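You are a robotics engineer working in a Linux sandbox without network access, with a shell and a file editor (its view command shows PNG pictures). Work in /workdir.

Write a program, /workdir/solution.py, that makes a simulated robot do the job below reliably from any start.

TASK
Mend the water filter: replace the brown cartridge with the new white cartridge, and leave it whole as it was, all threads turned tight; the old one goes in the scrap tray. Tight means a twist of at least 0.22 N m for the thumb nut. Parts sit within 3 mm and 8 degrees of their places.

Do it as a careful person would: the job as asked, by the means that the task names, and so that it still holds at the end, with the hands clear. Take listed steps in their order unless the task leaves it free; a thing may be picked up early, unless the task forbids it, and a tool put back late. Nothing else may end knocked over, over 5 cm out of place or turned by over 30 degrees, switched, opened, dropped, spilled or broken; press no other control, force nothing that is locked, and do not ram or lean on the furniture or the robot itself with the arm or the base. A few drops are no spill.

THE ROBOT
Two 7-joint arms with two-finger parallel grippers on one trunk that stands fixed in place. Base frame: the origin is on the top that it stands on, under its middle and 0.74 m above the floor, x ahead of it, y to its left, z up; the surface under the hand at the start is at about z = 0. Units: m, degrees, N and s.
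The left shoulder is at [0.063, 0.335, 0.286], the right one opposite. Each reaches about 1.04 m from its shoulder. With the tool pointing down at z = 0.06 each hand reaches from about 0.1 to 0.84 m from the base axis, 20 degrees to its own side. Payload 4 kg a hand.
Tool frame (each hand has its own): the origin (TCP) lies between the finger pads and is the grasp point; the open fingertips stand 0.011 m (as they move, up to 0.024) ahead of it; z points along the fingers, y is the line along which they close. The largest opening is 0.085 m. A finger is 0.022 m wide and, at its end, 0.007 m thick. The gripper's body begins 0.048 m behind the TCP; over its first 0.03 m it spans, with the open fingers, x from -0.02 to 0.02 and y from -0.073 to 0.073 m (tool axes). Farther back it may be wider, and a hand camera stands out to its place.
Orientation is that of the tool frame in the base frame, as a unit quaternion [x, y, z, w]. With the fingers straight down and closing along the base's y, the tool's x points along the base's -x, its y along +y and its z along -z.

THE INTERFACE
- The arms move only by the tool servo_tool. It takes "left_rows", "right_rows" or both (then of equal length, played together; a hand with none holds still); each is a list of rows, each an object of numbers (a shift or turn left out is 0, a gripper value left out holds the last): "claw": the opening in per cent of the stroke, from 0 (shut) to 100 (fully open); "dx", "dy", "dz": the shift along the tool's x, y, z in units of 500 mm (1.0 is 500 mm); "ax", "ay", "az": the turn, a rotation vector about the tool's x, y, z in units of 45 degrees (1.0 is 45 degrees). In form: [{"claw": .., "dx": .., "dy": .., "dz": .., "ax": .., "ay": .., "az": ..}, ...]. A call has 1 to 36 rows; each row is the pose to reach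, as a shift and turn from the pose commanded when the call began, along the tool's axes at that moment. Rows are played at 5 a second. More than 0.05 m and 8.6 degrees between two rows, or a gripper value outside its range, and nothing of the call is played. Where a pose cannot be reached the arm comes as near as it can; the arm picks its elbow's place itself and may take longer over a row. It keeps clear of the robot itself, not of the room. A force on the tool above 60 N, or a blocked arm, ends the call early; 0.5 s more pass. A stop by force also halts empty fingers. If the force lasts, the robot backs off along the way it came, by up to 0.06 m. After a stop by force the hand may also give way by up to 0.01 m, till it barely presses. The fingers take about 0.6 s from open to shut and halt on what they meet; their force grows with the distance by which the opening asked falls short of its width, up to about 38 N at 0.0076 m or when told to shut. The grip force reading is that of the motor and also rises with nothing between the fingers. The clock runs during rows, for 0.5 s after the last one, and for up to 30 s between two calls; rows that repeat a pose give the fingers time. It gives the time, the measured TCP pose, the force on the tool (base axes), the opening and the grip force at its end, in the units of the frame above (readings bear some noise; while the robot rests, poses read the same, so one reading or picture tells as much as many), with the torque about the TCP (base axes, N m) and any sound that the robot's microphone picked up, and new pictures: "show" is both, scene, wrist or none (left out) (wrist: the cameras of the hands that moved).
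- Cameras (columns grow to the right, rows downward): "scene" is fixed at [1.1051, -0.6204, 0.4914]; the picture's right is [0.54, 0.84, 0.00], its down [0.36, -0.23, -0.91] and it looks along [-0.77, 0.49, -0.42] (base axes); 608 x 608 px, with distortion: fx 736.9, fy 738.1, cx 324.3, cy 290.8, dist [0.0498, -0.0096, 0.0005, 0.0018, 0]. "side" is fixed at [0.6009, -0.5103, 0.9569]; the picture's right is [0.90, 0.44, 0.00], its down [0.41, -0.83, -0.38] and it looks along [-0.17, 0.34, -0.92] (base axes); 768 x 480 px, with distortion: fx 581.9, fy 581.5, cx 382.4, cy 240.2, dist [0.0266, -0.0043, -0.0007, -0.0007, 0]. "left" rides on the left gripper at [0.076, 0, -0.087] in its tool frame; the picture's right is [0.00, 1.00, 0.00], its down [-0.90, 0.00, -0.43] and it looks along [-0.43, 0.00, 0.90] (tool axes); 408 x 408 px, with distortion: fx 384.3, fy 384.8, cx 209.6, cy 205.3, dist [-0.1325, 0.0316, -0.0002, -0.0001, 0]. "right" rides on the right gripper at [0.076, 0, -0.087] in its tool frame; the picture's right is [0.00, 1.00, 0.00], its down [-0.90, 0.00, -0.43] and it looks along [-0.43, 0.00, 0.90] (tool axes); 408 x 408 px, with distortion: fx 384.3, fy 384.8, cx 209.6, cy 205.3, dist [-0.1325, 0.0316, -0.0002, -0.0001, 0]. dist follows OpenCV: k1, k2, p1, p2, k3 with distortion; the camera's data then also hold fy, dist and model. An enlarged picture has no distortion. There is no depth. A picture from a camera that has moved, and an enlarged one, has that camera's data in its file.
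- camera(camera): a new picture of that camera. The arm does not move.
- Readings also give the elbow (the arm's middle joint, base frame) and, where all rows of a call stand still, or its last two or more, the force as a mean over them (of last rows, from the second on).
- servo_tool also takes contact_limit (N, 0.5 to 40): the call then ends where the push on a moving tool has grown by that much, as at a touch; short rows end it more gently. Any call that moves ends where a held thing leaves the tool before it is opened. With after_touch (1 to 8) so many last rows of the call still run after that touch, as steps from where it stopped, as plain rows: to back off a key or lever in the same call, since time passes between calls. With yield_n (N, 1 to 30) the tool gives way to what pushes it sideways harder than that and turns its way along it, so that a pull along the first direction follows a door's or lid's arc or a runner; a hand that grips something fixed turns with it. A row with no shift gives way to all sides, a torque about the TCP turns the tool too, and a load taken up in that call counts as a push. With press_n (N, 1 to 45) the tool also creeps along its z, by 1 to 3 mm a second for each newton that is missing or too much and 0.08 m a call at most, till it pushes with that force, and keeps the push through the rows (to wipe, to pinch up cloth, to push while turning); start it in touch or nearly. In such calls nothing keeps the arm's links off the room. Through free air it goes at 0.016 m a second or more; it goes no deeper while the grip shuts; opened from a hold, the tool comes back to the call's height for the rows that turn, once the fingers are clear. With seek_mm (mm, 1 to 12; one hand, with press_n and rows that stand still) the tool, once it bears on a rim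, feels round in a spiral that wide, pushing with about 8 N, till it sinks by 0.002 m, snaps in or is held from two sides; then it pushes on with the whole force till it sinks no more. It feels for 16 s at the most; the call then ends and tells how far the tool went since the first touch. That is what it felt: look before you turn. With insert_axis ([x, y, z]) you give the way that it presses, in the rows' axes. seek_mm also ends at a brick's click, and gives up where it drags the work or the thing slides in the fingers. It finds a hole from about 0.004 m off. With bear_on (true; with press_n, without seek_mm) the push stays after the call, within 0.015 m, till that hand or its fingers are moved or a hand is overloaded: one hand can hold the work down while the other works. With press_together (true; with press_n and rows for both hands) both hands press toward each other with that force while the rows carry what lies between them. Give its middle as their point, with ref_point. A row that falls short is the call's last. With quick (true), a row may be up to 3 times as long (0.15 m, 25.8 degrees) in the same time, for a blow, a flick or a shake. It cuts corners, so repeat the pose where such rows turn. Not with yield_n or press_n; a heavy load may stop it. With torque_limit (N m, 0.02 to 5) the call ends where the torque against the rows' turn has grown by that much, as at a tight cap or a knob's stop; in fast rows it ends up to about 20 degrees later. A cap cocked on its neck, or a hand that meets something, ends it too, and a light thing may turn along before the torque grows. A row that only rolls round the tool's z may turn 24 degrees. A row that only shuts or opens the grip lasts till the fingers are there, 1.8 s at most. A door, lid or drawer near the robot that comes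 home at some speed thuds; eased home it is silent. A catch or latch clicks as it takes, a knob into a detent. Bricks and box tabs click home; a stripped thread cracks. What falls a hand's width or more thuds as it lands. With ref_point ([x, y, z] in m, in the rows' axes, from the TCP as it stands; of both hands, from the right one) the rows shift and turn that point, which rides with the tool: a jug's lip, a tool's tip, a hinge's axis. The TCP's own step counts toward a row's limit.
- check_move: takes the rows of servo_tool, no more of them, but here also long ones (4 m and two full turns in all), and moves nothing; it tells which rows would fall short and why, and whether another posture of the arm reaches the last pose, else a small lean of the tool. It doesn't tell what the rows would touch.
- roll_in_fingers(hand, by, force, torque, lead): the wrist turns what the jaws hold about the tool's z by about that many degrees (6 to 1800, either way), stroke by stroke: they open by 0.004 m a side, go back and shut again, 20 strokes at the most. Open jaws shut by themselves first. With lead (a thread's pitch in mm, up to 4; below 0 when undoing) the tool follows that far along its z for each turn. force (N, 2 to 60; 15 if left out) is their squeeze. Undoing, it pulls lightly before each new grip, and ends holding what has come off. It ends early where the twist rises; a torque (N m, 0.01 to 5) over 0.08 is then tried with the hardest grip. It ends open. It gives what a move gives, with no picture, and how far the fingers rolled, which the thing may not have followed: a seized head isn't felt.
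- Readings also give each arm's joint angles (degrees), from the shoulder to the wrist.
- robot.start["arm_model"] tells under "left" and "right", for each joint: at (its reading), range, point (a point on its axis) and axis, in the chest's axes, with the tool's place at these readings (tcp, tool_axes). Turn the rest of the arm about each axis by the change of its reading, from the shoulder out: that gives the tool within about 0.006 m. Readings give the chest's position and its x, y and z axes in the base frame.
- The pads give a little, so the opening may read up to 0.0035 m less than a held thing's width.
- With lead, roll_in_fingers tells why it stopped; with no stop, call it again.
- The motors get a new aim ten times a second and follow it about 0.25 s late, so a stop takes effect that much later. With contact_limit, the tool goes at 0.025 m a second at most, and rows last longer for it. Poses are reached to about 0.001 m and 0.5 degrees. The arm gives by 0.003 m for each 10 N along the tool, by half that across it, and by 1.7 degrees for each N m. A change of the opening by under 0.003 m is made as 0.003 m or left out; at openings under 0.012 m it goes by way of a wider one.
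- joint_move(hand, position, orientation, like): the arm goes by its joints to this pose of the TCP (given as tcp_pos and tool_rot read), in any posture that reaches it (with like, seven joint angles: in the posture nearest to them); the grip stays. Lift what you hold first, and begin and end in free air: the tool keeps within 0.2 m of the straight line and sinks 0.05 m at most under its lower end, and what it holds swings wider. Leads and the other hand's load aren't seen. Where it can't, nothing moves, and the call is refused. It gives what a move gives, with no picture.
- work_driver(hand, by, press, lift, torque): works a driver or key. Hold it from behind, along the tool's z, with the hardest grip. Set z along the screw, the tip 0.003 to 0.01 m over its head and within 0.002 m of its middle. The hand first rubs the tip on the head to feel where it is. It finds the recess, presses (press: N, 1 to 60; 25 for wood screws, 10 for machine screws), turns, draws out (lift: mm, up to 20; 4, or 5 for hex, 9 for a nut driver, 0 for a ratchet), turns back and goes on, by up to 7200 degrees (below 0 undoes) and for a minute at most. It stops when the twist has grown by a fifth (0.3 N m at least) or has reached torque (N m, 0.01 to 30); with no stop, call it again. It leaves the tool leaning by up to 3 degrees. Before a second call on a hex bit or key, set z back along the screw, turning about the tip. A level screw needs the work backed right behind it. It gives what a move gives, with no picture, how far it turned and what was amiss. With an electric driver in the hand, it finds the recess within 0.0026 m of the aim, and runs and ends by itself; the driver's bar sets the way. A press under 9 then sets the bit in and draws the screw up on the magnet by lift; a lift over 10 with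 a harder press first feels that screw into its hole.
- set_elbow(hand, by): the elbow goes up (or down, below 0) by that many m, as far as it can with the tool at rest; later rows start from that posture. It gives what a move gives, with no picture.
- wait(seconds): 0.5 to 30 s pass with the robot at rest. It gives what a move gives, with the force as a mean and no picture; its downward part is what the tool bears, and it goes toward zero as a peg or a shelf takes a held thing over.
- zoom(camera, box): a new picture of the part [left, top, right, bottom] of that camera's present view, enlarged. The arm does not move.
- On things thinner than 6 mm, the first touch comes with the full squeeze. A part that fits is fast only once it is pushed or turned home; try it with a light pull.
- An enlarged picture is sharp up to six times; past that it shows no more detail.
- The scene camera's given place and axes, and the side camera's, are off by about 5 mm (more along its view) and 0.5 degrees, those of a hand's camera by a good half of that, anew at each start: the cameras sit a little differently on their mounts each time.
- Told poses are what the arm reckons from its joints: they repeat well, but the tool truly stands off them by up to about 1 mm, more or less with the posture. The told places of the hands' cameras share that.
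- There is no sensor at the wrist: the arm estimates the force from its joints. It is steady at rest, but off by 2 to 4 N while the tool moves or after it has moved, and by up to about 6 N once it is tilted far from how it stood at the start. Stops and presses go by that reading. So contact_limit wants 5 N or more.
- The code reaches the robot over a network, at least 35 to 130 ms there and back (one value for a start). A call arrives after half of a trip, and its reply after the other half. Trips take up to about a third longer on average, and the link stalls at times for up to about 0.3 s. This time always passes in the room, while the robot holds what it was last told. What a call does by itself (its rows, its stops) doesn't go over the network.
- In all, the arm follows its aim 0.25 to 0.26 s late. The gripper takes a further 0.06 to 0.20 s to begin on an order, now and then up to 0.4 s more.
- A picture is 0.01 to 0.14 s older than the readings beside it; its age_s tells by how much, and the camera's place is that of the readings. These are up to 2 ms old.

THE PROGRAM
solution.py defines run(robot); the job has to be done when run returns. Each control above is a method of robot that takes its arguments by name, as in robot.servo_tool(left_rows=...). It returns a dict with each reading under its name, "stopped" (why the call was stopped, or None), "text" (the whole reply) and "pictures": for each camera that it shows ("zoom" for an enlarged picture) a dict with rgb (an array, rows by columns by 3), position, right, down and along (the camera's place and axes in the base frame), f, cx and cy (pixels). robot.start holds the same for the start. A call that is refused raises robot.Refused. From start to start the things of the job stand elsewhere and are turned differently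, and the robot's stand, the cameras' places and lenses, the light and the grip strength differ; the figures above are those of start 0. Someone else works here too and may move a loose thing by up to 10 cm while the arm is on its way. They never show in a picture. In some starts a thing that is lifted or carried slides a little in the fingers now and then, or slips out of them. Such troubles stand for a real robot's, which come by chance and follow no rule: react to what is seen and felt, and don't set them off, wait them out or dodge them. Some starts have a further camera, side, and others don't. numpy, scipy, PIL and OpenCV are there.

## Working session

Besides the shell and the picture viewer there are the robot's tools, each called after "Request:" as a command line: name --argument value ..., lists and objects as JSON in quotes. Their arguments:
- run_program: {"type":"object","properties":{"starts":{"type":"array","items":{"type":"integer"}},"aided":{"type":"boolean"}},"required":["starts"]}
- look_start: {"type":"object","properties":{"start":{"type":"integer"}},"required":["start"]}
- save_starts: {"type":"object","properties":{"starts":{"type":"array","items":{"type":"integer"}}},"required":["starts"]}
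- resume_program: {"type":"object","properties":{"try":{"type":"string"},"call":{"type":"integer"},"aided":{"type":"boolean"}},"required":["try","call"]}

Start 0 reads:
time: 0.0
left_tcp_pos: [0.5434, 0.0151, 0.3318]
left_tool_rot: [0.0, 1.0, 0.0, 0.0]
left_contact_force: [-0.1, 0.0, -0.1]
left_torque: [0.0, -0.02, -0.01]
left_grip_width: 0.0851
left_grasp_force: 0.0
left_joint angles: [30.2, 39.1, -7.0, 46.0, 4.4, 95.1, 144.7]
left_elbow: [0.2919, 0.2011, 0.6129]
right_tcp_pos: [0.3482, -0.2996, 0.3559]
right_tool_rot: [-0.001, 1.0, 0.0, 0.0]
right_contact_force: [0.1, -0.1, -0.1]
right_torque: [0.03, 0.03, -0.01]
right_grip_width: 0.0851
right_grasp_force: 0.0
right_joint angles: [109.5, -32.6, 63.8, 101.8, 28.9, 93.4, 132.2]
right_elbow: [0.1418, -0.5361, 0.644]
chest position: [-0.0001, 0.0, 0.2857]
chest axes: [[1.0, 0.0, 0.0], [0.0, 1.0, 0.0], [0.0, 0.0, 1.0]]
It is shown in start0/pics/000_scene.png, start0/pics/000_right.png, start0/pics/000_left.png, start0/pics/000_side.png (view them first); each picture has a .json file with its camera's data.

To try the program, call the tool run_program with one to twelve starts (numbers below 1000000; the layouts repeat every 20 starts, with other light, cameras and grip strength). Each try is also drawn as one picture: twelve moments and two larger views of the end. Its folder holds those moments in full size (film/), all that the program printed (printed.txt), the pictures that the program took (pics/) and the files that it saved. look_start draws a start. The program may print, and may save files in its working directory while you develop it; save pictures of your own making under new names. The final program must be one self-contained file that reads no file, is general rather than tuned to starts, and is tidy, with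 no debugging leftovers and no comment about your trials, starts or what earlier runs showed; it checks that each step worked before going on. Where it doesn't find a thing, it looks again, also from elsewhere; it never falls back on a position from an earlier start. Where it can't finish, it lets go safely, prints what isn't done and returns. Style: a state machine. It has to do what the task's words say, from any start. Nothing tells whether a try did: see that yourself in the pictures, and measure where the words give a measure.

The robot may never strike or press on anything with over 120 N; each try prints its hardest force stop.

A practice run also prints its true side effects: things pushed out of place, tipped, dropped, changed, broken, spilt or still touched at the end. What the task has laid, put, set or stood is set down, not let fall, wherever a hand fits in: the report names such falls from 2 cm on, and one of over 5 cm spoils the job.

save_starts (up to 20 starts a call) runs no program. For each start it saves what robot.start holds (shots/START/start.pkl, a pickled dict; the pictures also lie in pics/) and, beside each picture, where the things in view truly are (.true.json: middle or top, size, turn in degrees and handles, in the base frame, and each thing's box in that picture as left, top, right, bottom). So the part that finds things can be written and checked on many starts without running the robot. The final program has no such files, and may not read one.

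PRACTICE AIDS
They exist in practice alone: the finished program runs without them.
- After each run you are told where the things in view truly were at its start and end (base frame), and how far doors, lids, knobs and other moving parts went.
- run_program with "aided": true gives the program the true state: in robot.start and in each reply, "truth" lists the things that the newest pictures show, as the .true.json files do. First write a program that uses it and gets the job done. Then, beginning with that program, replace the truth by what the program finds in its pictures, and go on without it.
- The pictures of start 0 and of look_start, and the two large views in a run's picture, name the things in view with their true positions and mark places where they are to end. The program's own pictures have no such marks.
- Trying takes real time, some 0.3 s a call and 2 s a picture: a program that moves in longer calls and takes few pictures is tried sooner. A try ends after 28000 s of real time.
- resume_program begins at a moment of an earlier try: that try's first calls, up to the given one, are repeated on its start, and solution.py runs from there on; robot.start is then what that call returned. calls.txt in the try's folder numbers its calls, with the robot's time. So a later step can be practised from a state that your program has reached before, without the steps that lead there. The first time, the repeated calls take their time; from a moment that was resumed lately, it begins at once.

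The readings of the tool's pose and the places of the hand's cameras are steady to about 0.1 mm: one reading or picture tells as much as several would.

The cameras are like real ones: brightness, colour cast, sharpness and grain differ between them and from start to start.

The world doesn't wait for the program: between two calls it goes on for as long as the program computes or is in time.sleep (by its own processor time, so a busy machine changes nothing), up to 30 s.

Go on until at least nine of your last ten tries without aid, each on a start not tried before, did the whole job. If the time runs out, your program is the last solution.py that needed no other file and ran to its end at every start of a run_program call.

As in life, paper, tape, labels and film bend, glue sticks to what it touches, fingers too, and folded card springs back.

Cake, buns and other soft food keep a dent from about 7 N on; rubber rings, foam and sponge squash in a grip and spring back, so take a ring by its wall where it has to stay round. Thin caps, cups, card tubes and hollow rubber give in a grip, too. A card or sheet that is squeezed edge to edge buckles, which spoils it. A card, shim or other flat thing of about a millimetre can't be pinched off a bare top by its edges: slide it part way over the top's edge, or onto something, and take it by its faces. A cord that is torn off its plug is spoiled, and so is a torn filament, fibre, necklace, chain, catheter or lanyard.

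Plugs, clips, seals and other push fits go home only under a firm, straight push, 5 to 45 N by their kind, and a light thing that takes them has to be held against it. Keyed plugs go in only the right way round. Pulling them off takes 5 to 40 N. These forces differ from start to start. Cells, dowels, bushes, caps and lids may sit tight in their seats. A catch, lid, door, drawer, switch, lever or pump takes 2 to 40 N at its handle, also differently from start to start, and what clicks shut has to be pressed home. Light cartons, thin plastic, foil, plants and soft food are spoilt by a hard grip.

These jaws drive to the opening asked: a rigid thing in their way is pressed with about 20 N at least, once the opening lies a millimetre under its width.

```bash
cd /workdir; ls -laR . | head -50; for f in start0/pics/*.json; do echo $f; cat $f; echo; done; nproc; free -g; python3 -c "import cv2, scipy, numpy; print(cv2.__version__, scipy.__version__, numpy.__version__)"; pip list 2>/dev/null
```

```text
.:
total 16
drwxr-xr-x  4 agent agent 4096 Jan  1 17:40 .
drwxr-xr-x 22 root  root  4096 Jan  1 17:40 ..
drwxr-xr-x  2 agent agent 4096 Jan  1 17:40 pics
drwxr-xr-x  3 agent agent 4096 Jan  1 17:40 start0

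./pics:
total 8
drwxr-xr-x 2 agent agent 4096 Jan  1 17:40 .
drwxr-xr-x 4 agent agent 4096 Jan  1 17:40 ..

./start0:
total 12
drwxr-xr-x 3 agent agent 4096 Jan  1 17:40 .
drwxr-xr-x 4 agent agent 4096 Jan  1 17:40 ..
drwxr-xr-x 2 agent agent 4096 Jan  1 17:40 pics

./start0/pics:
total 1440
drwxr-xr-x 2 agent agent   4096 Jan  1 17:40 .
drwxr-xr-x 3 agent agent   4096 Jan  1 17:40 ..
-rw-r--r-- 1 agent agent    272 Jan  1  1970 000_left.json
-rw-r--r-- 1 agent agent 203457 Jan  1  1970 000_left.png
-rw-r--r-- 1 agent agent    277 Jan  1  1970 000_right.json
-rw-r--r-- 1 agent agent 215732 Jan  1  1970 000_right.png
-rw-r--r-- 1 agent agent    273 Jan  1  1970 000_scene.json
-rw-r--r-- 1 agent agent 553705 Jan  1  1970 000_scene.png
-rw-r--r-- 1 agent agent    276 Jan  1  1970 000_side.json
-rw-r--r-- 1 agent agent 470157 Jan  1  1970 000_side.png
start0/pics/000_left.json
{"position": [0.467, 0.0146, 0.417], "right": [-0.0, 1.0, -0.0013], "down": [0.9022, 0.0005, 0.4314], "along": [0.4314, -0.0011, -0.9022], "f": 384.3, "cx": 209.6, "cy": 205.3, "fy": 384.8, "dist": [-0.1325, 0.0316, -0.0002, -0.0001, 0], "model": "radial", "age_s": 0.041}
start0/pics/000_right.json
{"position": [0.2711, -0.2986, 0.4429], "right": [-0.0009, 1.0, -0.0007], "down": [0.9027, 0.0011, 0.4303], "along": [0.4303, -0.0003, -0.9027], "f": 384.3, "cx": 209.6, "cy": 205.3, "fy": 384.8, "dist": [-0.1325, 0.0316, -0.0002, -0.0001, 0], "model": "radial", "age_s": 0.02}
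start0/pics/000_scene.json
{"position": [1.1051, -0.6204, 0.4914], "right": [0.535, 0.8448, 0.0], "down": [0.3558, -0.2254, -0.907], "along": [-0.7662, 0.4853, -0.4212], "f": 736.9, "cx": 324.3, "cy": 290.8, "fy": 738.1, "dist": [0.0498, -0.0096, 0.0005, 0.0018, 0], "model": "radial", "age_s": 0.11}
start0/pics/000_side.json
{"position": [0.6009, -0.5103, 0.9569], "right": [0.8975, 0.441, 0.0], "down": [0.4078, -0.8299, -0.3809], "along": [-0.168, 0.3418, -0.9246], "f": 581.9, "cx": 382.4, "cy": 240.2, "fy": 581.5, "dist": [0.0266, -0.0043, -0.0007, -0.0007, 0], "model": "radial", "age_s": 0.073}
2
               total        used        free      shared  buff/cache   available
Mem:               3           0           3           0           0           3
Swap:              0           0           0
4.12.0 1.16.1 2.3.5
```

View /workdir/start0/pics/000_scene.png

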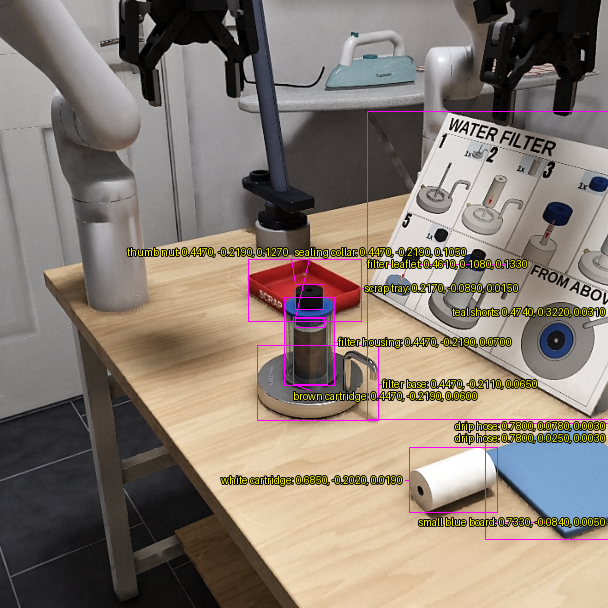

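View /workdir/start0/pics/000_side.png

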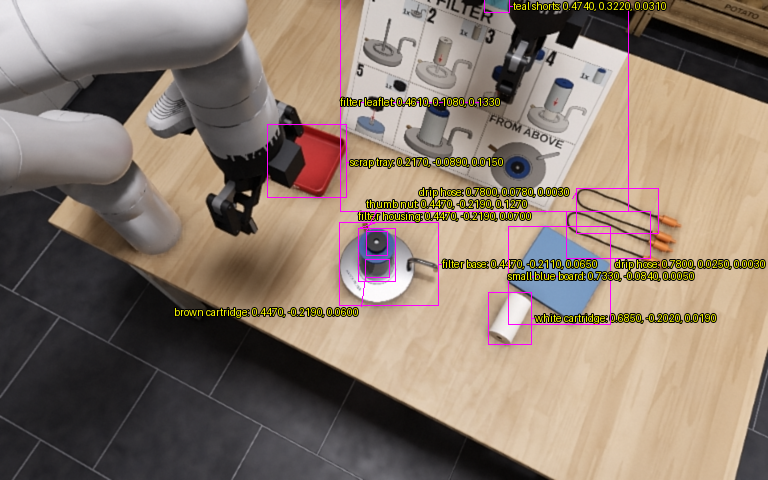

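View /workdir/start0/pics/000_left.png

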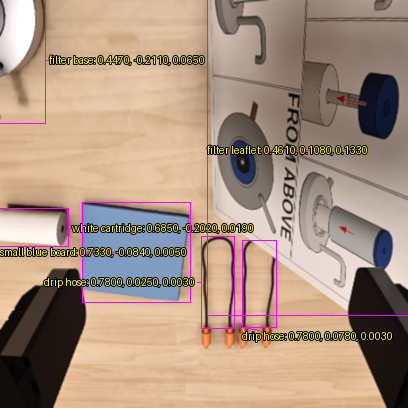

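View /workdir/start0/pics/000_right.png

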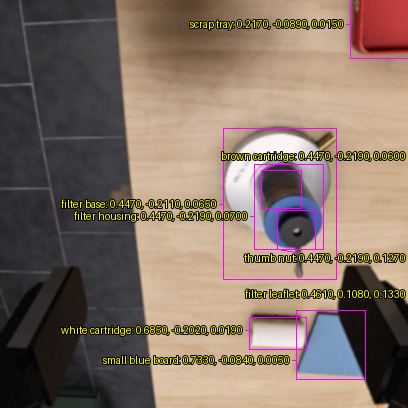

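Request:
save_starts --starts '[0,1,2,3,4,5,6,7,8,9,10,11,12,13,14,15,16,17,18,19]'

```text
shots/0: start.pkl, pics/000_scene.true.json, pics/000_right.true.json, pics/000_left.true.json, pics/000_side.true.json
shots/1: start.pkl, pics/000_scene.true.json, pics/000_right.true.json, pics/000_left.true.json, pics/000_side.true.json
shots/2: start.pkl, pics/000_scene.true.json, pics/000_right.true.json, pics/000_left.true.json, pics/000_side.true.json
shots/3: start.pkl, pics/000_scene.true.json, pics/000_right.true.json, pics/000_left.true.json, pics/000_side.true.json
shots/4: start.pkl, pics/000_scene.true.json, pics/000_right.true.json, pics/000_left.true.json, pics/000_side.true.json
shots/5: start.pkl, pics/000_scene.true.json, pics/000_right.true.json, pics/000_left.true.json, pics/000_side.true.json
shots/6: start.pkl, pics/000_scene.true.json, pics/000_right.true.json, pics/000_left.true.json, pics/000_side.true.json
shots/7: start.pkl, pics/000_scene.true.json, pics/000_right.true.json, pics/000_left.true.json, pics/000_side.true.json
shots/8: start.pkl, pics/000_scene.true.json, pics/000_right.true.json, pics/000_left.true.json, pics/000_side.true.json
shots/9: start.pkl, pics/000_scene.true.json, pics/000_right.true.json, pics/000_left.true.json, pics/000_side.true.json
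shots/10: start.pkl, pics/000_scene.true.json, pics/000_right.true.json, pics/000_left.true.json, pics/000_side.true.json
shots/11: start.pkl, pics/000_scene.true.json, pics/000_right.true.json, pics/000_left.true.json, pics/000_side.true.json
shots/12: start.pkl, pics/000_scene.true.json, pics/000_right.true.json, pics/000_left.true.json, pics/000_side.true.json
shots/13: start.pkl, pics/000_scene.true.json, pics/000_right.true.json, pics/000_left.true.json, pics/000_side.true.json
shots/14: start.pkl, pics/000_scene.true.json, pics/000_right.true.json, pics/000_left.true.json, pics/000_side.true.json
shots/15: start.pkl, pics/000_scene.true.json, pics/000_right.true.json, pics/000_left.true.json, pics/000_side.true.json
shots/16: start.pkl, pics/000_scene.true.json, pics/000_right.true.json, pics/000_left.true.json, pics/000_side.true.json
shots/17: start.pkl, pics/000_scene.true.json, pics/000_right.true.json, pics/000_left.true.json, pics/000_side.true.json
shots/18: start.pkl, pics/000_scene.true.json, pics/000_right.true.json, pics/000_left.true.json, pics/000_side.true.json
shots/19: start.pkl, pics/000_scene.true.json, pics/000_right.true.json, pics/000_left.true.json, pics/000_side.true.json
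```

```bash
cd /workdir; ls shots/0 shots/0/pics; cat shots/0/pics/000_scene.true.json; echo; python3 -c "
import pickle
d=pickle.load(open('shots/0/start.pkl','rb'))
for k,v in d.items():
    if k=='pictures':
        for c,p in v.items():
            print(c,{a:(b.shape if a=='rgb' else b) for a,b in p.items()})
    else: print(k,repr(v))
"
```

```text
shots/0:
pics
start.pkl

shots/0/pics:
000_left.json
000_left.png
000_left.true.json
000_right.json
000_right.png
000_right.true.json
000_scene.json
000_scene.png
000_scene.true.json
000_side.json
000_side.png
000_side.true.json
{"time_s": 0.0, "things": [{"name": "filter base", "centre": [0.447, -0.211, 0.065], "size": [0.16, 0.142, 0.129], "yaw": -30.0, "tilt": 0, "foot_top_z": [0.0, 0.129], "box": [257, 345, 378, 420]}, {"name": "white cartridge", "centre": [0.685, -0.202, 0.019], "size": [0.04, 0.04, 0.076], "yaw": -5.0, "tilt": 90, "foot_top_z": [-0.009, 0.048], "box": [409, 447, 497, 512]}, {"name": "sealing collar", "centre": [0.447, -0.219, 0.105], "size": [0.036, 0.036, 0.014], "yaw": -30.0, "tilt": 0, "foot_top_z": [0.098, 0.112], "box": [295, 318, 324, 327]}, {"name": "filter housing", "centre": [0.447, -0.219, 0.07], "size": [0.058, 0.058, 0.095], "yaw": -30.0, "tilt": 0, "foot_top_z": [0.022, 0.117], "box": [284, 297, 334, 385]}, {"name": "thumb nut", "centre": [0.447, -0.219, 0.127], "size": [0.034, 0.034, 0.019], "yaw": -30.0, "tilt": 0, "foot_top_z": [0.117, 0.136], "box": [295, 284, 323, 309]}, {"name": "brown cartridge", "centre": [0.447, -0.219, 0.06], "size": [0.04, 0.04, 0.076], "yaw": -30.0, "tilt": 0, "foot_top_z": [0.022, 0.098], "box": [293, 317, 327, 384]}, {"name": "filter leaflet", "centre": [0.461, 0.108, 0.133], "size": [0.42, 0.193, 0.265], "yaw": 2.0, "tilt": 0, "foot_top_z": [0.0, 0.265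], "box": [367, 111, 652, 419]}, {"name": "small blue board", "centre": [0.733, -0.084, 0.005], "size": [0.13, 0.13, 0.01], "yaw": -8.0, "tilt": 0, "foot_top_z": [0.0, 0.01], "box": [485, 423, 653, 539]}, {"name": "drip hose", "centre": [0.78, 0.025, 0.003], "corners": [[0.854, 0.008, 0.007], [0.854, 0.042, 0.007], [0.716, 0.038, 0.002], [0.715, 0.012, 0.002]], "top_z": 0.007, "box": [615, 429, 652, 464]}, {"name": "drip hose", "centre": [0.78, 0.078, 0.003], "corners": [[0.854, 0.061, 0.007], [0.854, 0.095, 0.007], [0.716, 0.091, 0.002], [0.715, 0.065, 0.002]], "top_z": 0.007, "box": [646, 416, 652, 431]}, {"name": "scrap tray", "centre": [0.217, -0.089, 0.015], "size": [0.15, 0.12, 0.03], "yaw": 4.0, "tilt": 0, "foot_top_z": [0.0, 0.03], "box": [248, 259, 361, 321]}, {"name": "teal shorts", "centre": [0.474, 0.322, 0.031], "corners": [[0.567, 0.218, 0.001], [0.614, 0.362, 0.003], [0.364, 0.405, 0.002], [0.361, 0.268, 0.034]], "top_z": 0.099, "own_corners": [[0.441, 0.269, 0.001], [0.541, 0.23, 0.001], [0.543, 0.406, 0.001], [0.412, 0.349, 0.002]], "lies_open": 0.2, "neck": [0.389, 0.407, 0.001], "box": [635, 299, 651, 331]}]}
stopped None
text 'time: 0.0\nleft_tcp_pos: [0.5434, 0.0151, 0.3318]\nleft_tool_rot: [0.0, 1.0, 0.0, 0.0]\nleft_contact_force: [-0.1, 0.0, -0.1]\nleft_torque: [0.0, -0.02, -0.01]\nleft_grip_width: 0.0851\nleft_grasp_force: 0.0\nleft_joint angles: [30.2, 39.1, -7.0, 46.0, 4.4, 95.1, 144.7]\nleft_elbow: [0.2919, 0.2011, 0.6129]\nright_tcp_pos: [0.3482, -0.2996, 0.3559]\nright_tool_rot: [-0.001, 1.0, 0.0, 0.0]\nright_contact_force: [0.1, -0.1, -0.1]\nright_torque: [0.03, 0.03, -0.01]\nright_grip_width: 0.0851\nright_grasp_force: 0.0\nright_joint angles: [109.5, -32.6, 63.8, 101.8, 28.9, 93.4, 132.2]\nright_elbow: [0.1418, -0.5361, 0.644]\nchest position: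 [-0.0001, 0.0, 0.2857]\nchest axes: [[1.0, 0.0, 0.0], [0.0, 1.0, 0.0], [0.0, 0.0, 1.0]]'
time 0.0
left_tcp_pos [0.5434, 0.0151, 0.3318]
left_tool_rot [0.0, 1.0, 0.0, 0.0]
left_contact_force [-0.1, 0.0, -0.1]
left_torque [0.0, -0.02, -0.01]
left_grip_width 0.0851
left_grasp_force 0.0
left_joint angles [30.2, 39.1, -7.0, 46.0, 4.4, 95.1, 144.7]
left_elbow [0.2919, 0.2011, 0.6129]
right_tcp_pos [0.3482, -0.2996, 0.3559]
right_tool_rot [-0.001, 1.0, 0.0, 0.0]
right_contact_force [0.1, -0.1, -0.1]
right_torque [0.03, 0.03, -0.01]
right_grip_width 0.0851
right_grasp_force 0.0
right_joint angles [109.5, -32.6, 63.8, 101.8, 28.9, 93.4, 132.2]
right_elbow [0.1418, -0.5361, 0.644]
chest position [-0.0001, 0.0, 0.2857]
chest axes [[1.0, 0.0, 0.0], [0.0, 1.0, 0.0], [0.0, 0.0, 1.0]]
scene {'position': array([ 1.1051, -0.6204,  0.4914]), 'right': array([0.535 , 0.8448, 0.    ]), 'down': array([ 0.3558, -0.2254, -0.907 ]), 'along': array([-0.7662,  0.4853, -0.4212]), 'f': 736.9, 'cx': 324.3, 'cy': 290.8, 'fy': 738.1, 'dist': array([ 0.0498, -0.0096,  0.0005,  0.0018,  0.    ]), 'model': 'radial', 'age_s': 0.11, 'rgb': (608, 608, 3)}
right {'position': array([ 0.2711, -0.2986,  0.4429]), 'right': array([-9.e-04,  1.e+00, -7.e-04]), 'down': array([0.9027, 0.0011, 0.4303]), 'along': array([ 4.303e-01, -3.000e-04, -9.027e-01]), 'f': 384.3, 'cx': 209.6, 'cy': 205.3, 'fy': 384.8, 'dist': array([-1.325e-01,  3.160e-02, -2.000e-04, -1.000e-04,  0.000e+00]), 'model': 'radial', 'age_s': 0.02, 'rgb': (408, 408, 3)}
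left {'position': array([0.467 , 0.0146, 0.417 ]), 'right': array([-0.    ,  1.    , -0.0013]), 'down': array([9.022e-01, 5.000e-04, 4.314e-01]), 'along': array([ 0.4314, -0.0011, -0.9022]), 'f': 384.3, 'cx': 209.6, 'cy': 205.3, 'fy': 384.8, 'dist': array([-1.325e-01,  3.160e-02, -2.000e-04, -1.000e-04,  0.000e+00]), 'model': 'radial', 'age_s': 0.041, 'rgb': (408, 408, 3)}
side {'position': array([ 0.6009, -0.5103,  0.9569]), 'right': array([0.8975, 0.441 , 0.    ]), 'down': array([ 0.4078, -0.8299, -0.3809]), 'along': array([-0.168 ,  0.3418, -0.9246]), 'f': 581.9, 'cx': 382.4, 'cy': 240.2, 'fy': 581.5, 'dist': array([ 0.0266, -0.0043, -0.0007, -0.0007,  0.    ]), 'model': 'radial', 'age_s': 0.073, 'rgb': (480, 768, 3)}
arm_model {'left': {'at': [30.22, 39.11, -7.02, 45.95, 4.44, 95.08, 144.71], 'range': [[-175.0, 175.0], [-126.0, 126.0], [-175.0, 175.0], [2.0, 145.0], [-175.0, 175.0], [-117.0, 117.0], [-175.0, 175.0]], 'point': [[0.06, 0.33, -0.1283], [0.0627, 0.3346, 0.0], [0.1806, 0.2734, 0.1633], [0.2916, 0.2014, 0.327], [0.4573, 0.0763, 0.3461], [0.5434, 0.0153, 0.3556], [0.5434, 0.015, 0.1881]], 'axis': [[0.0, 0.0, -1.0], [0.5033, 0.8641, 0.0], [0.5451, -0.3175, 0.7759], [0.5815, 0.8099, -0.0771], [0.8131, -0.5752, 0.0894], [0.5775, 0.8164, 0.0001], [0.0007, -0.0004, -1.0]], 'slides': [False, False, False, False, False, False, False], 'tcp': [0.5435, 0.015, 0.0461], 'tool_axes': [[-1.0, -0.0003, -0.0007], [-0.0003, 1.0, -0.0004], [0.0007, -0.0004, -1.0]]}, 'right': {'at': [109.45, -32.56, 63.82, 101.82, 28.92, 93.44, 132.24], 'range': [[-175.0, 175.0], [-126.0, 126.0], [-175.0, 175.0], [2.0, 145.0], [-175.0, 175.0], [-117.0, 117.0], [-175.0, 175.0]], 'point': [[0.06, -0.33, -0.1283], [0.0651, -0.3282, 0.0], [0.1088, -0.4328, 0.1774], [0.1422, -0.536, 0.3578], [0.2777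, -0.3782, 0.3733], [0.3486, -0.2997, 0.3796], [0.3484, -0.2996, 0.2122]], 'axis': [[0.0, 0.0, 1.0], [-0.9429, -0.3331, 0.0], [-0.1792, 0.5074, -0.8429], [-0.668, 0.5662, 0.4829], [-0.6703, -0.7397, -0.0598], [-0.741, 0.6715, 0.0001], [0.0003, 0.0001, 1.0]], 'slides': [False, False, False, False, False, False, False], 'tcp': [0.3483, -0.2996, 0.0701], 'tool_axes': [[-1.0, -0.001, 0.0003], [-0.001, 1.0, -0.0001], [-0.0003, -0.0001, -1.0]]}}
```

```bash
cd /workdir; cat > ov.py <<'E'
import pickle,json,glob,numpy as np,cv2
rows=[]
for s in range(20):
    d=pickle.load(open(f'shots/{s}/start.pkl','rb'))
    T={}
    for f in glob.glob(f'shots/{s}/pics/*.true.json'):
        for t in json.load(open(f))['things']: T.setdefault(t['name'],t)
    print('==',s,list(d['pictures']),d['left_tcp_pos'],d['right_tcp_pos'],d['chest position'],np.round(d['pictures']['scene']['position'],2), d['arm_model']['right']['point'][0])
    for n,t in T.items():
        print('   ',n,t['centre'],t.get('size'),t.get('yaw'),t.get('tilt'))
for k in range(0,20,6):
    ims=[]
    for s in range(k,min(k+6,20)):
        d=pickle.load(open(f'shots/{s}/start.pkl','rb'))
        im=d['pictures']['scene']['rgb'][:,:,::-1].copy()
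        im=cv2.resize(im,(608,608))
        cv2.putText(im,str(s),(10,30),0,1,(0,255,255),2)
        ims.append(im)
    while len(ims)<6: ims.append(np.zeros_like(ims[0]))
    cv2.imwrite(f'pics/ov{k}.png',np.vstack([np.hstack(ims[:3]),np.hstack(ims[3:])]))
E
python3 ov.py
```

```text
== 0 ['scene', 'right', 'left', 'side'] [0.5434, 0.0151, 0.3318] [0.3482, -0.2996, 0.3559] [-0.0001, 0.0, 0.2857] [ 1.11 -0.62  0.49] [0.06, -0.33, -0.1283]
    filter base [0.447, -0.211, 0.065] [0.16, 0.142, 0.129] -30.0 0
    white cartridge [0.685, -0.202, 0.019] [0.04, 0.04, 0.076] -5.0 90
    sealing collar [0.447, -0.219, 0.105] [0.036, 0.036, 0.014] -30.0 0
    filter housing [0.447, -0.219, 0.07] [0.058, 0.058, 0.095] -30.0 0
    thumb nut [0.447, -0.219, 0.127] [0.034, 0.034, 0.019] -30.0 0
    brown cartridge [0.447, -0.219, 0.06] [0.04, 0.04, 0.076] -30.0 0
    filter leaflet [0.461, 0.108, 0.133] [0.42, 0.193, 0.265] 2.0 0
    small blue board [0.733, -0.084, 0.005] [0.13, 0.13, 0.01] -8.0 0
    drip hose [0.78, 0.025, 0.003] None None None
    scrap tray [0.217, -0.089, 0.015] [0.15, 0.12, 0.03] 4.0 0
    teal shorts [0.474, 0.322, 0.031] None None None
== 1 ['scene', 'right', 'left', 'side'] [0.5397, 0.0621, 0.3484] [0.3503, -0.298, 0.3684] [-0.0001, 0.0001, 0.2858] [ 1.83 -0.97  0.41] [0.06, -0.33, -0.1283]
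    filter base [0.5, -0.207, 0.065] [0.16, 0.142, 0.129] -41.0 0
    white cartridge [0.722, -0.104, 0.048] [0.04, 0.04, 0.076] 136.0 0
    sealing collar [0.499, -0.215, 0.105] [0.036, 0.036, 0.014] -41.0 0
    filter housing [0.499, -0.215, 0.07] [0.058, 0.058, 0.095] -41.0 0
    thumb nut [0.499, -0.215, 0.127] [0.034, 0.034, 0.019] -41.0 0
    brown cartridge [0.499, -0.215, 0.06] [0.04, 0.04, 0.076] -41.0 0Traceback (most recent call last):
  File "/workdir/ov.py", line 10, in <module>
    print('   ',n,t['centre'],t.get('size'),t.get('yaw'),t.get('tilt'))
                  ~^^^^^^^^^^
KeyError: 'centre'
```

```bash
cd /workdir; sed -i "s/t\['centre'\],t.get('size')/t.get('centre',t),t.get('size')/" ov.py; python3 ov.py | grep -v -E "sealing|filter housing|brown cart" | cut -c1-260
```

```text
== 0 ['scene', 'right', 'left', 'side'] [0.5434, 0.0151, 0.3318] [0.3482, -0.2996, 0.3559] [-0.0001, 0.0, 0.2857] [ 1.11 -0.62  0.49] [0.06, -0.33, -0.1283]
    filter base [0.447, -0.211, 0.065] [0.16, 0.142, 0.129] -30.0 0
    white cartridge [0.685, -0.202, 0.019] [0.04, 0.04, 0.076] -5.0 90
    thumb nut [0.447, -0.219, 0.127] [0.034, 0.034, 0.019] -30.0 0
    filter leaflet [0.461, 0.108, 0.133] [0.42, 0.193, 0.265] 2.0 0
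    small blue board [0.733, -0.084, 0.005] [0.13, 0.13, 0.01] -8.0 0
    drip hose [0.78, 0.025, 0.003] None None None
    scrap tray [0.217, -0.089, 0.015] [0.15, 0.12, 0.03] 4.0 0
    teal shorts [0.474, 0.322, 0.031] None None None
== 1 ['scene', 'right', 'left', 'side'] [0.5397, 0.0621, 0.3484] [0.3503, -0.298, 0.3684] [-0.0001, 0.0001, 0.2858] [ 1.83 -0.97  0.41] [0.06, -0.33, -0.1283]
    filter base [0.5, -0.207, 0.065] [0.16, 0.142, 0.129] -41.0 0
    white cartridge [0.722, -0.104, 0.048] [0.04, 0.04, 0.076] 136.0 0
    thumb nut [0.499, -0.215, 0.127] [0.034, 0.034, 0.019] -41.0 0
    scrap {'name': 'scrap', 'top': [0.287, -0.079, 0.004], 'size': [0.144, 0.114], 'yaw': 6.0} [0.144, 0.114] 6.0 None
    filter leaflet [0.533, 0.112, 0.133] [0.42, 0.193, 0.265] 0.0 0
    teal shorts [0.524, 0.322, 0.031] None None None
    scrap tray [0.287, -0.079, 0.015] [0.15, 0.12, 0.03] 6.0 0
    small blue board [0.765, -0.114, 0.005] [0.13, 0.13, 0.01] 1.0 0
== 2 ['scene', 'right', 'left', 'side'] [0.5437, -0.0135, 0.3159] [0.3738, -0.5683, 0.3686] [-0.0001, 0.0, 0.2858] [ 1.18 -0.46  0.45] [0.06, -0.33, -0.1283]
    filter base [0.428, -0.262, 0.065] [0.16, 0.142, 0.129] 1.0 0
    white cartridge [0.676, -0.173, 0.048] [0.04, 0.04, 0.076] 83.0 0
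    thumb nut [0.432, -0.268, 0.127] [0.034, 0.034, 0.019] 1.0 0
    scrap {'name': 'scrap', 'top': [0.189, -0.187, 0.004], 'size': [0.144, 0.114], 'yaw': 27.0} [0.144, 0.114] 27.0 None
    filter leaflet [0.355, 0.061, 0.133] [0.42, 0.193, 0.265] 0.0 0
    small blue board [0.689, -0.133, 0.005] [0.13, 0.13, 0.01] -2.0 0
    drip hose [0.73, -0.025, 0.003] None None None
    hose connector [0.824, -0.008, 0.007] [0.014, 0.014, 0.043] 89.0 90
    teal shorts [0.424, 0.272, 0.031] None None None
== 3 ['scene', 'right', 'left', 'side'] [0.5439, -0.0077, 0.292] [0.3468, -0.3009, 0.3823] [-0.0001, -0.0, 0.2858] [ 1.01 -0.81  0.37] [0.06, -0.33, -0.1283]
    filter base [0.427, -0.168, 0.065] [0.16, 0.142, 0.129] -58.0 0
    white cartridge [0.715, -0.255, 0.019] [0.04, 0.04, 0.076] 180.0 90
    thumb nut [0.423, -0.175, 0.127] [0.034, 0.034, 0.019] -58.0 0
    scrap {'name': 'scrap', 'top': [0.194, -0.164, 0.004], 'size': [0.144, 0.114], 'yaw': -11.0} [0.144, 0.114] -11.0 None
    filter leaflet [0.43, 0.065, 0.133] [0.42, 0.193, 0.265] 0.0 0
    drip hose [0.73, -0.025, 0.003] None None None
    small blue board [0.698, -0.131, 0.005] [0.13, 0.13, 0.01] -2.0 0
    hose connector [0.824, -0.008, 0.007] [0.014, 0.014, 0.043] 89.0 90
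    teal shorts [0.424, 0.272, 0.031] None None None
== 4 ['scene', 'right', 'left', 'side'] [0.4548, 0.0673, 0.3716] [0.3832, -0.2549, 0.3556] [-0.0, -0.0, 0.2858] [ 1.09 -0.68  0.31] [0.06, -0.33, -0.1283]
    filter base [0.445, -0.122, 0.065] [0.16, 0.142, 0.129] -17.0 0
    white cartridge [0.73, -0.152, 0.048] [0.04, 0.04, 0.076] -139.0 0
    thumb nut [0.447, -0.129, 0.127] [0.034, 0.034, 0.019] -17.0 0
    scrap {'name': 'scrap', 'top': [0.198, -0.145, 0.004], 'size': [0.144, 0.114], 'yaw': -1.0} [0.144, 0.114] -1.0 None
    filter leaflet [0.43, 0.115, 0.133] [0.42, 0.193, 0.265] 0.0 0
    scrap tray [0.198, -0.145, 0.015] [0.15, 0.12, 0.03] -1.0 0
    teal shorts [0.424, 0.322, 0.031] None None None
== 5 ['scene', 'right', 'left', 'side'] [0.3594, 0.1112, 0.3733] [0.4063, -0.2164, 0.3866] [-0.0001, 0.0001, 0.2858] [ 1.09 -0.56  0.48] [0.06, -0.33, -0.1283]
    filter base [0.552, -0.089, 0.065] [0.16, 0.142, 0.129] -4.0 0
    white cartridge [0.738, -0.102, 0.048] [0.04, 0.04, 0.076] -10.0 0
    thumb nut [0.555, -0.096, 0.127] [0.034, 0.034, 0.019] -4.0 0
    scrap {'name': 'scrap', 'top': [0.314, -0.126, 0.004], 'size': [0.144, 0.114], 'yaw': 30.0} [0.144, 0.114] 30.0 None
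    filter leaflet [0.504, 0.108, 0.133] [0.42, 0.193, 0.265] 1.0 0
    scrap tray [0.314, -0.126, 0.015] [0.15, 0.12, 0.03] 30.0 0
    teal shorts [0.524, 0.322, 0.031] None None None
== 6 ['scene', 'right', 'left', 'side'] [0.459, 0.027, 0.3666] [0.3703, -0.273, 0.3718] [0.0002, -0.0001, 0.2858] [ 1.56 -0.57  0.45] [0.06, -0.33, -0.1283]
    filter base [0.51, -0.152, 0.065] [0.16, 0.142, 0.129] -5.0 0
    white cartridge [0.766, -0.157, 0.048] [0.04, 0.04, 0.076] 176.0 0
    thumb nut [0.514, -0.159, 0.127] [0.034, 0.034, 0.019] -5.0 0
    filter leaflet [0.459, 0.107, 0.133] [0.42, 0.193, 0.265] -1.0 0
    scrap tray [0.227, -0.136, 0.015] [0.15, 0.12, 0.03] -18.0 0
    teal shorts [0.474, 0.322, 0.031] None None None
== 7 ['scene', 'right', 'left', 'side'] [0.4564, 0.0522, 0.3775] [0.376, -0.2658, 0.3769] [0.0003, -0.0001, 0.2859] [ 1.25 -0.42  0.45] [0.06, -0.33, -0.1283]
    filter base [0.481, -0.128, 0.065] [0.16, 0.142, 0.129] -30.0 0
    white cartridge [0.79, -0.208, 0.02] [0.04, 0.04, 0.076] 176.0 90
    thumb nut [0.482, -0.135, 0.127] [0.034, 0.034, 0.019] -30.0 0
    scrap {'name': 'scrap', 'top': [0.256, -0.14, 0.004], 'size': [0.144, 0.114], 'yaw': 7.0} [0.144, 0.114] 7.0 None
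    filter leaflet [0.474, 0.105, 0.133] [0.42, 0.193, 0.265] -3.0 0
    scrap tray [0.256, -0.14, 0.015] [0.15, 0.12, 0.03] 7.0 0
    teal shorts [0.474, 0.322, 0.031] None None None
== 8 ['scene', 'right', 'left', 'side'] [0.5421, 0.0381, 0.3114] [0.5101, -0.5201, 0.3052] [0.0001, 0.0001, 0.2856] [ 1.79 -1.23  0.48] [0.06, -0.33, -0.1283]
    filter base [0.562, -0.262, 0.065] [0.16, 0.142, 0.129] -48.0 0
    white cartridge [0.873, -0.232, 0.02] [0.04, 0.04, 0.076] 19.0 90
    thumb nut [0.56, -0.269, 0.127] [0.034, 0.034, 0.019] -48.0 0
    scrap {'name': 'scrap', 'top': [0.296, -0.199, 0.004], 'size': [0.144, 0.114], 'yaw': -26.0} [0.144, 0.114] -26.0 None
    filter leaflet [0.53, 0.065, 0.133] [0.42, 0.193, 0.265] 0.0 0
    teal shorts [0.524, 0.272, 0.031] None None None
    small blue board [0.761, -0.126, 0.005] [0.13, 0.13, 0.01] -2.0 0
    drip hose [0.83, 0.028, 0.003] None None None
== 9 ['scene', 'right', 'left', 'side'] [0.541, 0.054, 0.3416] [0.359, -0.2877, 0.3663] [0.0001, -0.0, 0.2859] [ 1.18 -0.68  0.43] [0.06, -0.33, -0.1283]
    filter base [0.478, -0.167, 0.065] [0.16, 0.142, 0.129] 32.0 0
    white cartridge [0.832, -0.147, 0.048] [0.04, 0.04, 0.076] 59.0 0
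    thumb nut [0.484, -0.171, 0.127] [0.034, 0.034, 0.019] 32.0 0
    scrap {'name': 'scrap', 'top': [0.24, -0.079, 0.004], 'size': [0.144, 0.114], 'yaw': -1.0} [0.144, 0.114] -1.0 None
    filter leaflet [0.53, 0.115, 0.133] [0.42, 0.193, 0.265] 0.0 0
    teal shorts [0.524, 0.322, 0.031] None None None
    scrap tray [0.24, -0.079, 0.015] [0.15, 0.12, 0.03] -1.0 0
    small blue board [0.771, -0.097, 0.005] [0.13, 0.13, 0.01] -3.0 0
    drip hose [0.83, 0.078, 0.003] None None None
== 10 ['scene', 'right', 'left', 'side'] [0.5419, 0.041, 0.3271] [0.3662, -0.2786, 0.3326] [-0.0, -0.0001, 0.2858] [ 1.46 -0.89  0.35] [0.06, -0.33, -0.1283]
    filter base [0.546, -0.157, 0.065] [0.16, 0.142, 0.129] 8.0 0
    white cartridge [0.796, -0.036, 0.048] [0.04, 0.04, 0.076] 45.0 0
    thumb nut [0.551, -0.162, 0.127] [0.034, 0.034, 0.019] 8.0 0
    scrap {'name': 'scrap', 'top': [0.286, -0.094, 0.004], 'size': [0.144, 0.114], 'yaw': -7.0} [0.144, 0.114] -7.0 None
    filter leaflet [0.536, 0.106, 0.133] [0.42, 0.193, 0.265] -2.0 0
    scrap tray [0.286, -0.094, 0.015] [0.15, 0.12, 0.03] -7.0 0
    teal shorts [0.524, 0.322, 0.031] None None None
    small blue board [0.768, -0.087, 0.005] [0.13, 0.13, 0.01] 1.0 0
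    drip hose [0.83, 0.025, 0.003] None None None
== 11 ['scene', 'right', 'left', 'side'] [0.5434, 0.0227, 0.3123] [0.4574, -0.3937, 0.2976] [-0.0, 0.0001, 0.2859] [ 1.23 -0.52  0.42] [0.06, -0.33, -0.1283]
    filter base [0.505, -0.195, 0.065] [0.16, 0.142, 0.129] 58.0 0
    white cartridge [0.748, -0.139, 0.048] [0.04, 0.04, 0.076] 128.0 0
    thumb nut [0.512, -0.195, 0.127] [0.034, 0.034, 0.019] 58.0 0
    scrap {'name': 'scrap', 'top': [0.23, -0.09, 0.004], 'size': [0.144, 0.114], 'yaw': -9.0} [0.144, 0.114] -9.0 None
    filter leaflet [0.474, 0.104, 0.133] [0.42, 0.193, 0.265] -2.0 0
    small blue board [0.746, -0.088, 0.005] [0.13, 0.13, 0.01] -3.0 0
    drip hose [0.78, 0.025, 0.003] None None None
    teal shorts [0.474, 0.322, 0.031] None None None
    hose connector [0.874, 0.008, 0.007] [0.014, 0.014, 0.043] -89.0 90
== 12 ['scene', 'right', 'left', 'side'] [0.4599, 0.0147, 0.3647] [0.4076, -0.4343, 0.3596] [0.0, 0.0001, 0.2858] [ 1.24 -0.52  0.32] [0.06, -0.33, -0.1283]
    filter base [0.508, -0.193, 0.065] [0.16, 0.142, 0.129] -5.0 0
    white cartridge [0.764, -0.101, 0.048] [0.04, 0.04, 0.076] 115.0 0
    thumb nut [0.512, -0.2, 0.127] [0.034, 0.034, 0.019] -5.0 0
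    scrap {'name': 'scrap', 'top': [0.232, -0.138, 0.004], 'size': [0.144, 0.114], 'yaw': 11.0} [0.144, 0.114] 11.0 None
    filter leaflet [0.48, 0.115, 0.133] [0.42, 0.193, 0.265] 0.0 0
== 13 ['scene', 'right', 'left', 'side'] [0.5404, 0.059, 0.3412] [0.3575, -0.2889, 0.3656] [-0.0, 0.0001, 0.2856] [ 0.99 -0.64  0.49] [0.06, -0.33, -0.1283]
    filter base [0.497, -0.179, 0.065] [0.16, 0.142, 0.129] 7.0 0
    white cartridge [0.635, -0.198, 0.048] [0.04, 0.04, 0.076] -28.0 0
    thumb nut [0.501, -0.185, 0.127] [0.034, 0.034, 0.019] 7.0 0
    scrap {'name': 'scrap', 'top': [0.182, -0.135, 0.004], 'size': [0.144, 0.114], 'yaw': 7.0} [0.144, 0.114] 7.0 None
    filter leaflet [0.429, 0.057, 0.133] [0.42, 0.193, 0.265] -2.0 0
    drip hose [0.73, 0.028, 0.003] None None None
    teal shorts [0.424, 0.272, 0.031] None None None
    small blue board [0.681, -0.16, 0.005] [0.13, 0.13, 0.01] -7.0 0
    scrap tray [0.182, -0.135, 0.015] [0.15, 0.12, 0.03] 7.0 0
    hose connector [0.824, 0.045, 0.007] [0.014, 0.014, 0.043] 89.0 90
== 14 ['scene', 'right', 'left', 'side'] [0.5388, 0.0625, 0.3134] [0.5282, -0.4146, 0.2921] [0.0002, 0.0, 0.2859] [ 1.25 -0.55  0.34] [0.06, -0.33, -0.1283]
    filter base [0.555, -0.107, 0.065] [0.16, 0.142, 0.129] -25.0 0
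    white cartridge [0.799, -0.064, 0.048] [0.04, 0.04, 0.076] 65.0 0
    thumb nut [0.556, -0.114, 0.127] [0.034, 0.034, 0.019] -25.0 0
    scrap {'name': 'scrap', 'top': [0.271, -0.075, 0.004], 'size': [0.144, 0.114], 'yaw': 2.0} [0.144, 0.114] 2.0 None
    filter leaflet [0.53, 0.115, 0.133] [0.42, 0.193, 0.265] 0.0 0
    teal shorts [0.524, 0.322, 0.031] None None None
    drip hose [0.83, 0.078, 0.003] None None None
    small blue board [0.785, -0.096, 0.005] [0.13, 0.13, 0.01] 13.0 0
    scrap tray [0.271, -0.075, 0.015] [0.15, 0.12, 0.03] 2.0 0
== 15 ['scene', 'right', 'left', 'side'] [0.5422, 0.0375, 0.3192] [0.3464, -0.3014, 0.3819] [-0.0, 0.0, 0.2858] [ 1.8  -0.89  0.56] [0.06, -0.33, -0.1283]
    filter base [0.499, -0.142, 0.065] [0.16, 0.142, 0.129] -1.0 0
    white cartridge [0.703, -0.158, 0.048] [0.04, 0.04, 0.076] -71.0 0
    thumb nut [0.502, -0.148, 0.127] [0.034, 0.034, 0.019] -1.0 0
    scrap {'name': 'scrap', 'top': [0.232, -0.094, 0.004], 'size': [0.144, 0.114], 'yaw': -3.0} [0.144, 0.114] -3.0 None
    filter leaflet [0.48, 0.115, 0.133] [0.42, 0.193, 0.265] 0.0 0
    drip hose [0.78, 0.025, 0.003] None None None
    small blue board [0.723, -0.131, 0.005] [0.13, 0.13, 0.01] -10.0 0
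    teal shorts [0.474, 0.322, 0.031] None None None
    scrap tray [0.232, -0.094, 0.015] [0.15, 0.12, 0.03] -3.0 0
== 16 ['scene', 'right', 'left', 'side'] [0.5435, 0.0051, 0.31] [0.433, -0.4533, 0.3857] [0.0, 0.0, 0.2857] [ 1.06 -0.66  0.5 ] [0.06, -0.33, -0.1283]
    filter base [0.466, -0.208, 0.065] [0.16, 0.142, 0.129] 46.0 0
    white cartridge [0.687, -0.084, 0.048] [0.04, 0.04, 0.076] -170.0 0
    thumb nut [0.473, -0.21, 0.127] [0.034, 0.034, 0.019] 46.0 0
    scrap {'name': 'scrap', 'top': [0.23, -0.135, 0.004], 'size': [0.144, 0.114], 'yaw': -4.0} [0.144, 0.114] -4.0 None
    filter leaflet [0.48, 0.065, 0.133] [0.42, 0.193, 0.265] 0.0 0
    small blue board [0.727, -0.146, 0.005] [0.13, 0.13, 0.01] -13.0 0
    drip hose [0.78, 0.028, 0.003] None None None
    teal shorts [0.474, 0.272, 0.031] None None None
    hose connector [0.874, 0.011, 0.007] [0.014, 0.014, 0.043] -89.0 90
== 17 ['scene', 'right', 'left', 'side'] [0.5382, 0.076, 0.3255] [0.3543, -0.2928, 0.3799] [-0.0002, 0.0, 0.2858] [ 1.02 -0.6   0.46] [0.06, -0.33, -0.1283]
    filter base [0.415, -0.164, 0.065] [0.16, 0.142, 0.129] 14.0 0
    white cartridge [0.629, -0.143, 0.048] [0.04, 0.04, 0.076] -5.0 0
    thumb nut [0.42, -0.169, 0.127] [0.034, 0.034, 0.019] 14.0 0
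    scrap {'name': 'scrap', 'top': [0.145, -0.085, 0.004], 'size': [0.144, 0.114], 'yaw': 14.0} [0.144, 0.114] 14.0 None
    filter leaflet [0.43, 0.115, 0.133] [0.42, 0.193, 0.265] 0.0 0
    drip hose [0.73, 0.078, 0.003] None None None
    small blue board [0.681, -0.079, 0.005] [0.13, 0.13, 0.01] 1.0 0
    teal shorts [0.424, 0.322, 0.031] None None None
    hose connector [0.824, 0.061, 0.007] [0.014, 0.014, 0.043] -89.0 90
== 18 ['scene', 'right', 'left', 'side'] [0.5378, 0.0797, 0.3468] [0.4134, -0.3532, 0.3042] [0.0001, 0.0001, 0.2859] [ 1.56 -0.54  0.4 ] [0.06, -0.33, -0.1283]
    filter base [0.513, -0.15, 0.065] [0.16, 0.142, 0.129] 65.0 0
    white cartridge [0.76, -0.064, 0.048] [0.04, 0.04, 0.076] 161.0 0
    thumb nut [0.52, -0.149, 0.127] [0.034, 0.034, 0.019] 65.0 0
    scrap {'name': 'scrap', 'top': [0.249, -0.118, 0.004], 'size': [0.144, 0.114], 'yaw': -4.0} [0.144, 0.114] -4.0 None
    filter leaflet [0.469, 0.107, 0.133] [0.42, 0.193, 0.265] -2.0 0
    teal shorts [0.474, 0.322, 0.031] None None None
    scrap tray [0.249, -0.118, 0.015] [0.15, 0.12, 0.03] -4.0 0
    drip hose [0.78, 0.078, 0.003] None None None
    small blue board [0.722, -0.111, 0.005] [0.13, 0.13, 0.01] 13.0 0
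== 19 ['scene', 'right', 'left', 'side'] [0.5412, -0.0483, 0.2964] [0.4736, -0.4944, 0.3466] [0.0001, -0.0001, 0.2859] [ 1.13 -0.66  0.33] [0.06, -0.33, -0.1283]
    filter base [0.407, -0.178, 0.065] [0.16, 0.142, 0.129] 28.0 0
    white cartridge [0.658, -0.191, 0.048] [0.04, 0.04, 0.076] -19.0 0
    thumb nut [0.413, -0.182, 0.127] [0.034, 0.034, 0.019] 28.0 0
    scrap {'name': 'scrap', 'top': [0.141, -0.139, 0.004], 'size': [0.144, 0.114], 'yaw': 29.0} [0.144, 0.114] 29.0 None
    filter leaflet [0.38, 0.065, 0.133] [0.42, 0.193, 0.265] 0.0 0
    small blue board [0.618, -0.138, 0.005] [0.13, 0.13, 0.01] 8.0 0
    drip hose [0.68, -0.025, 0.003] None None None
    hose connector [0.774, -0.042, 0.007] [0.014, 0.014, 0.043] -89.0 90
```

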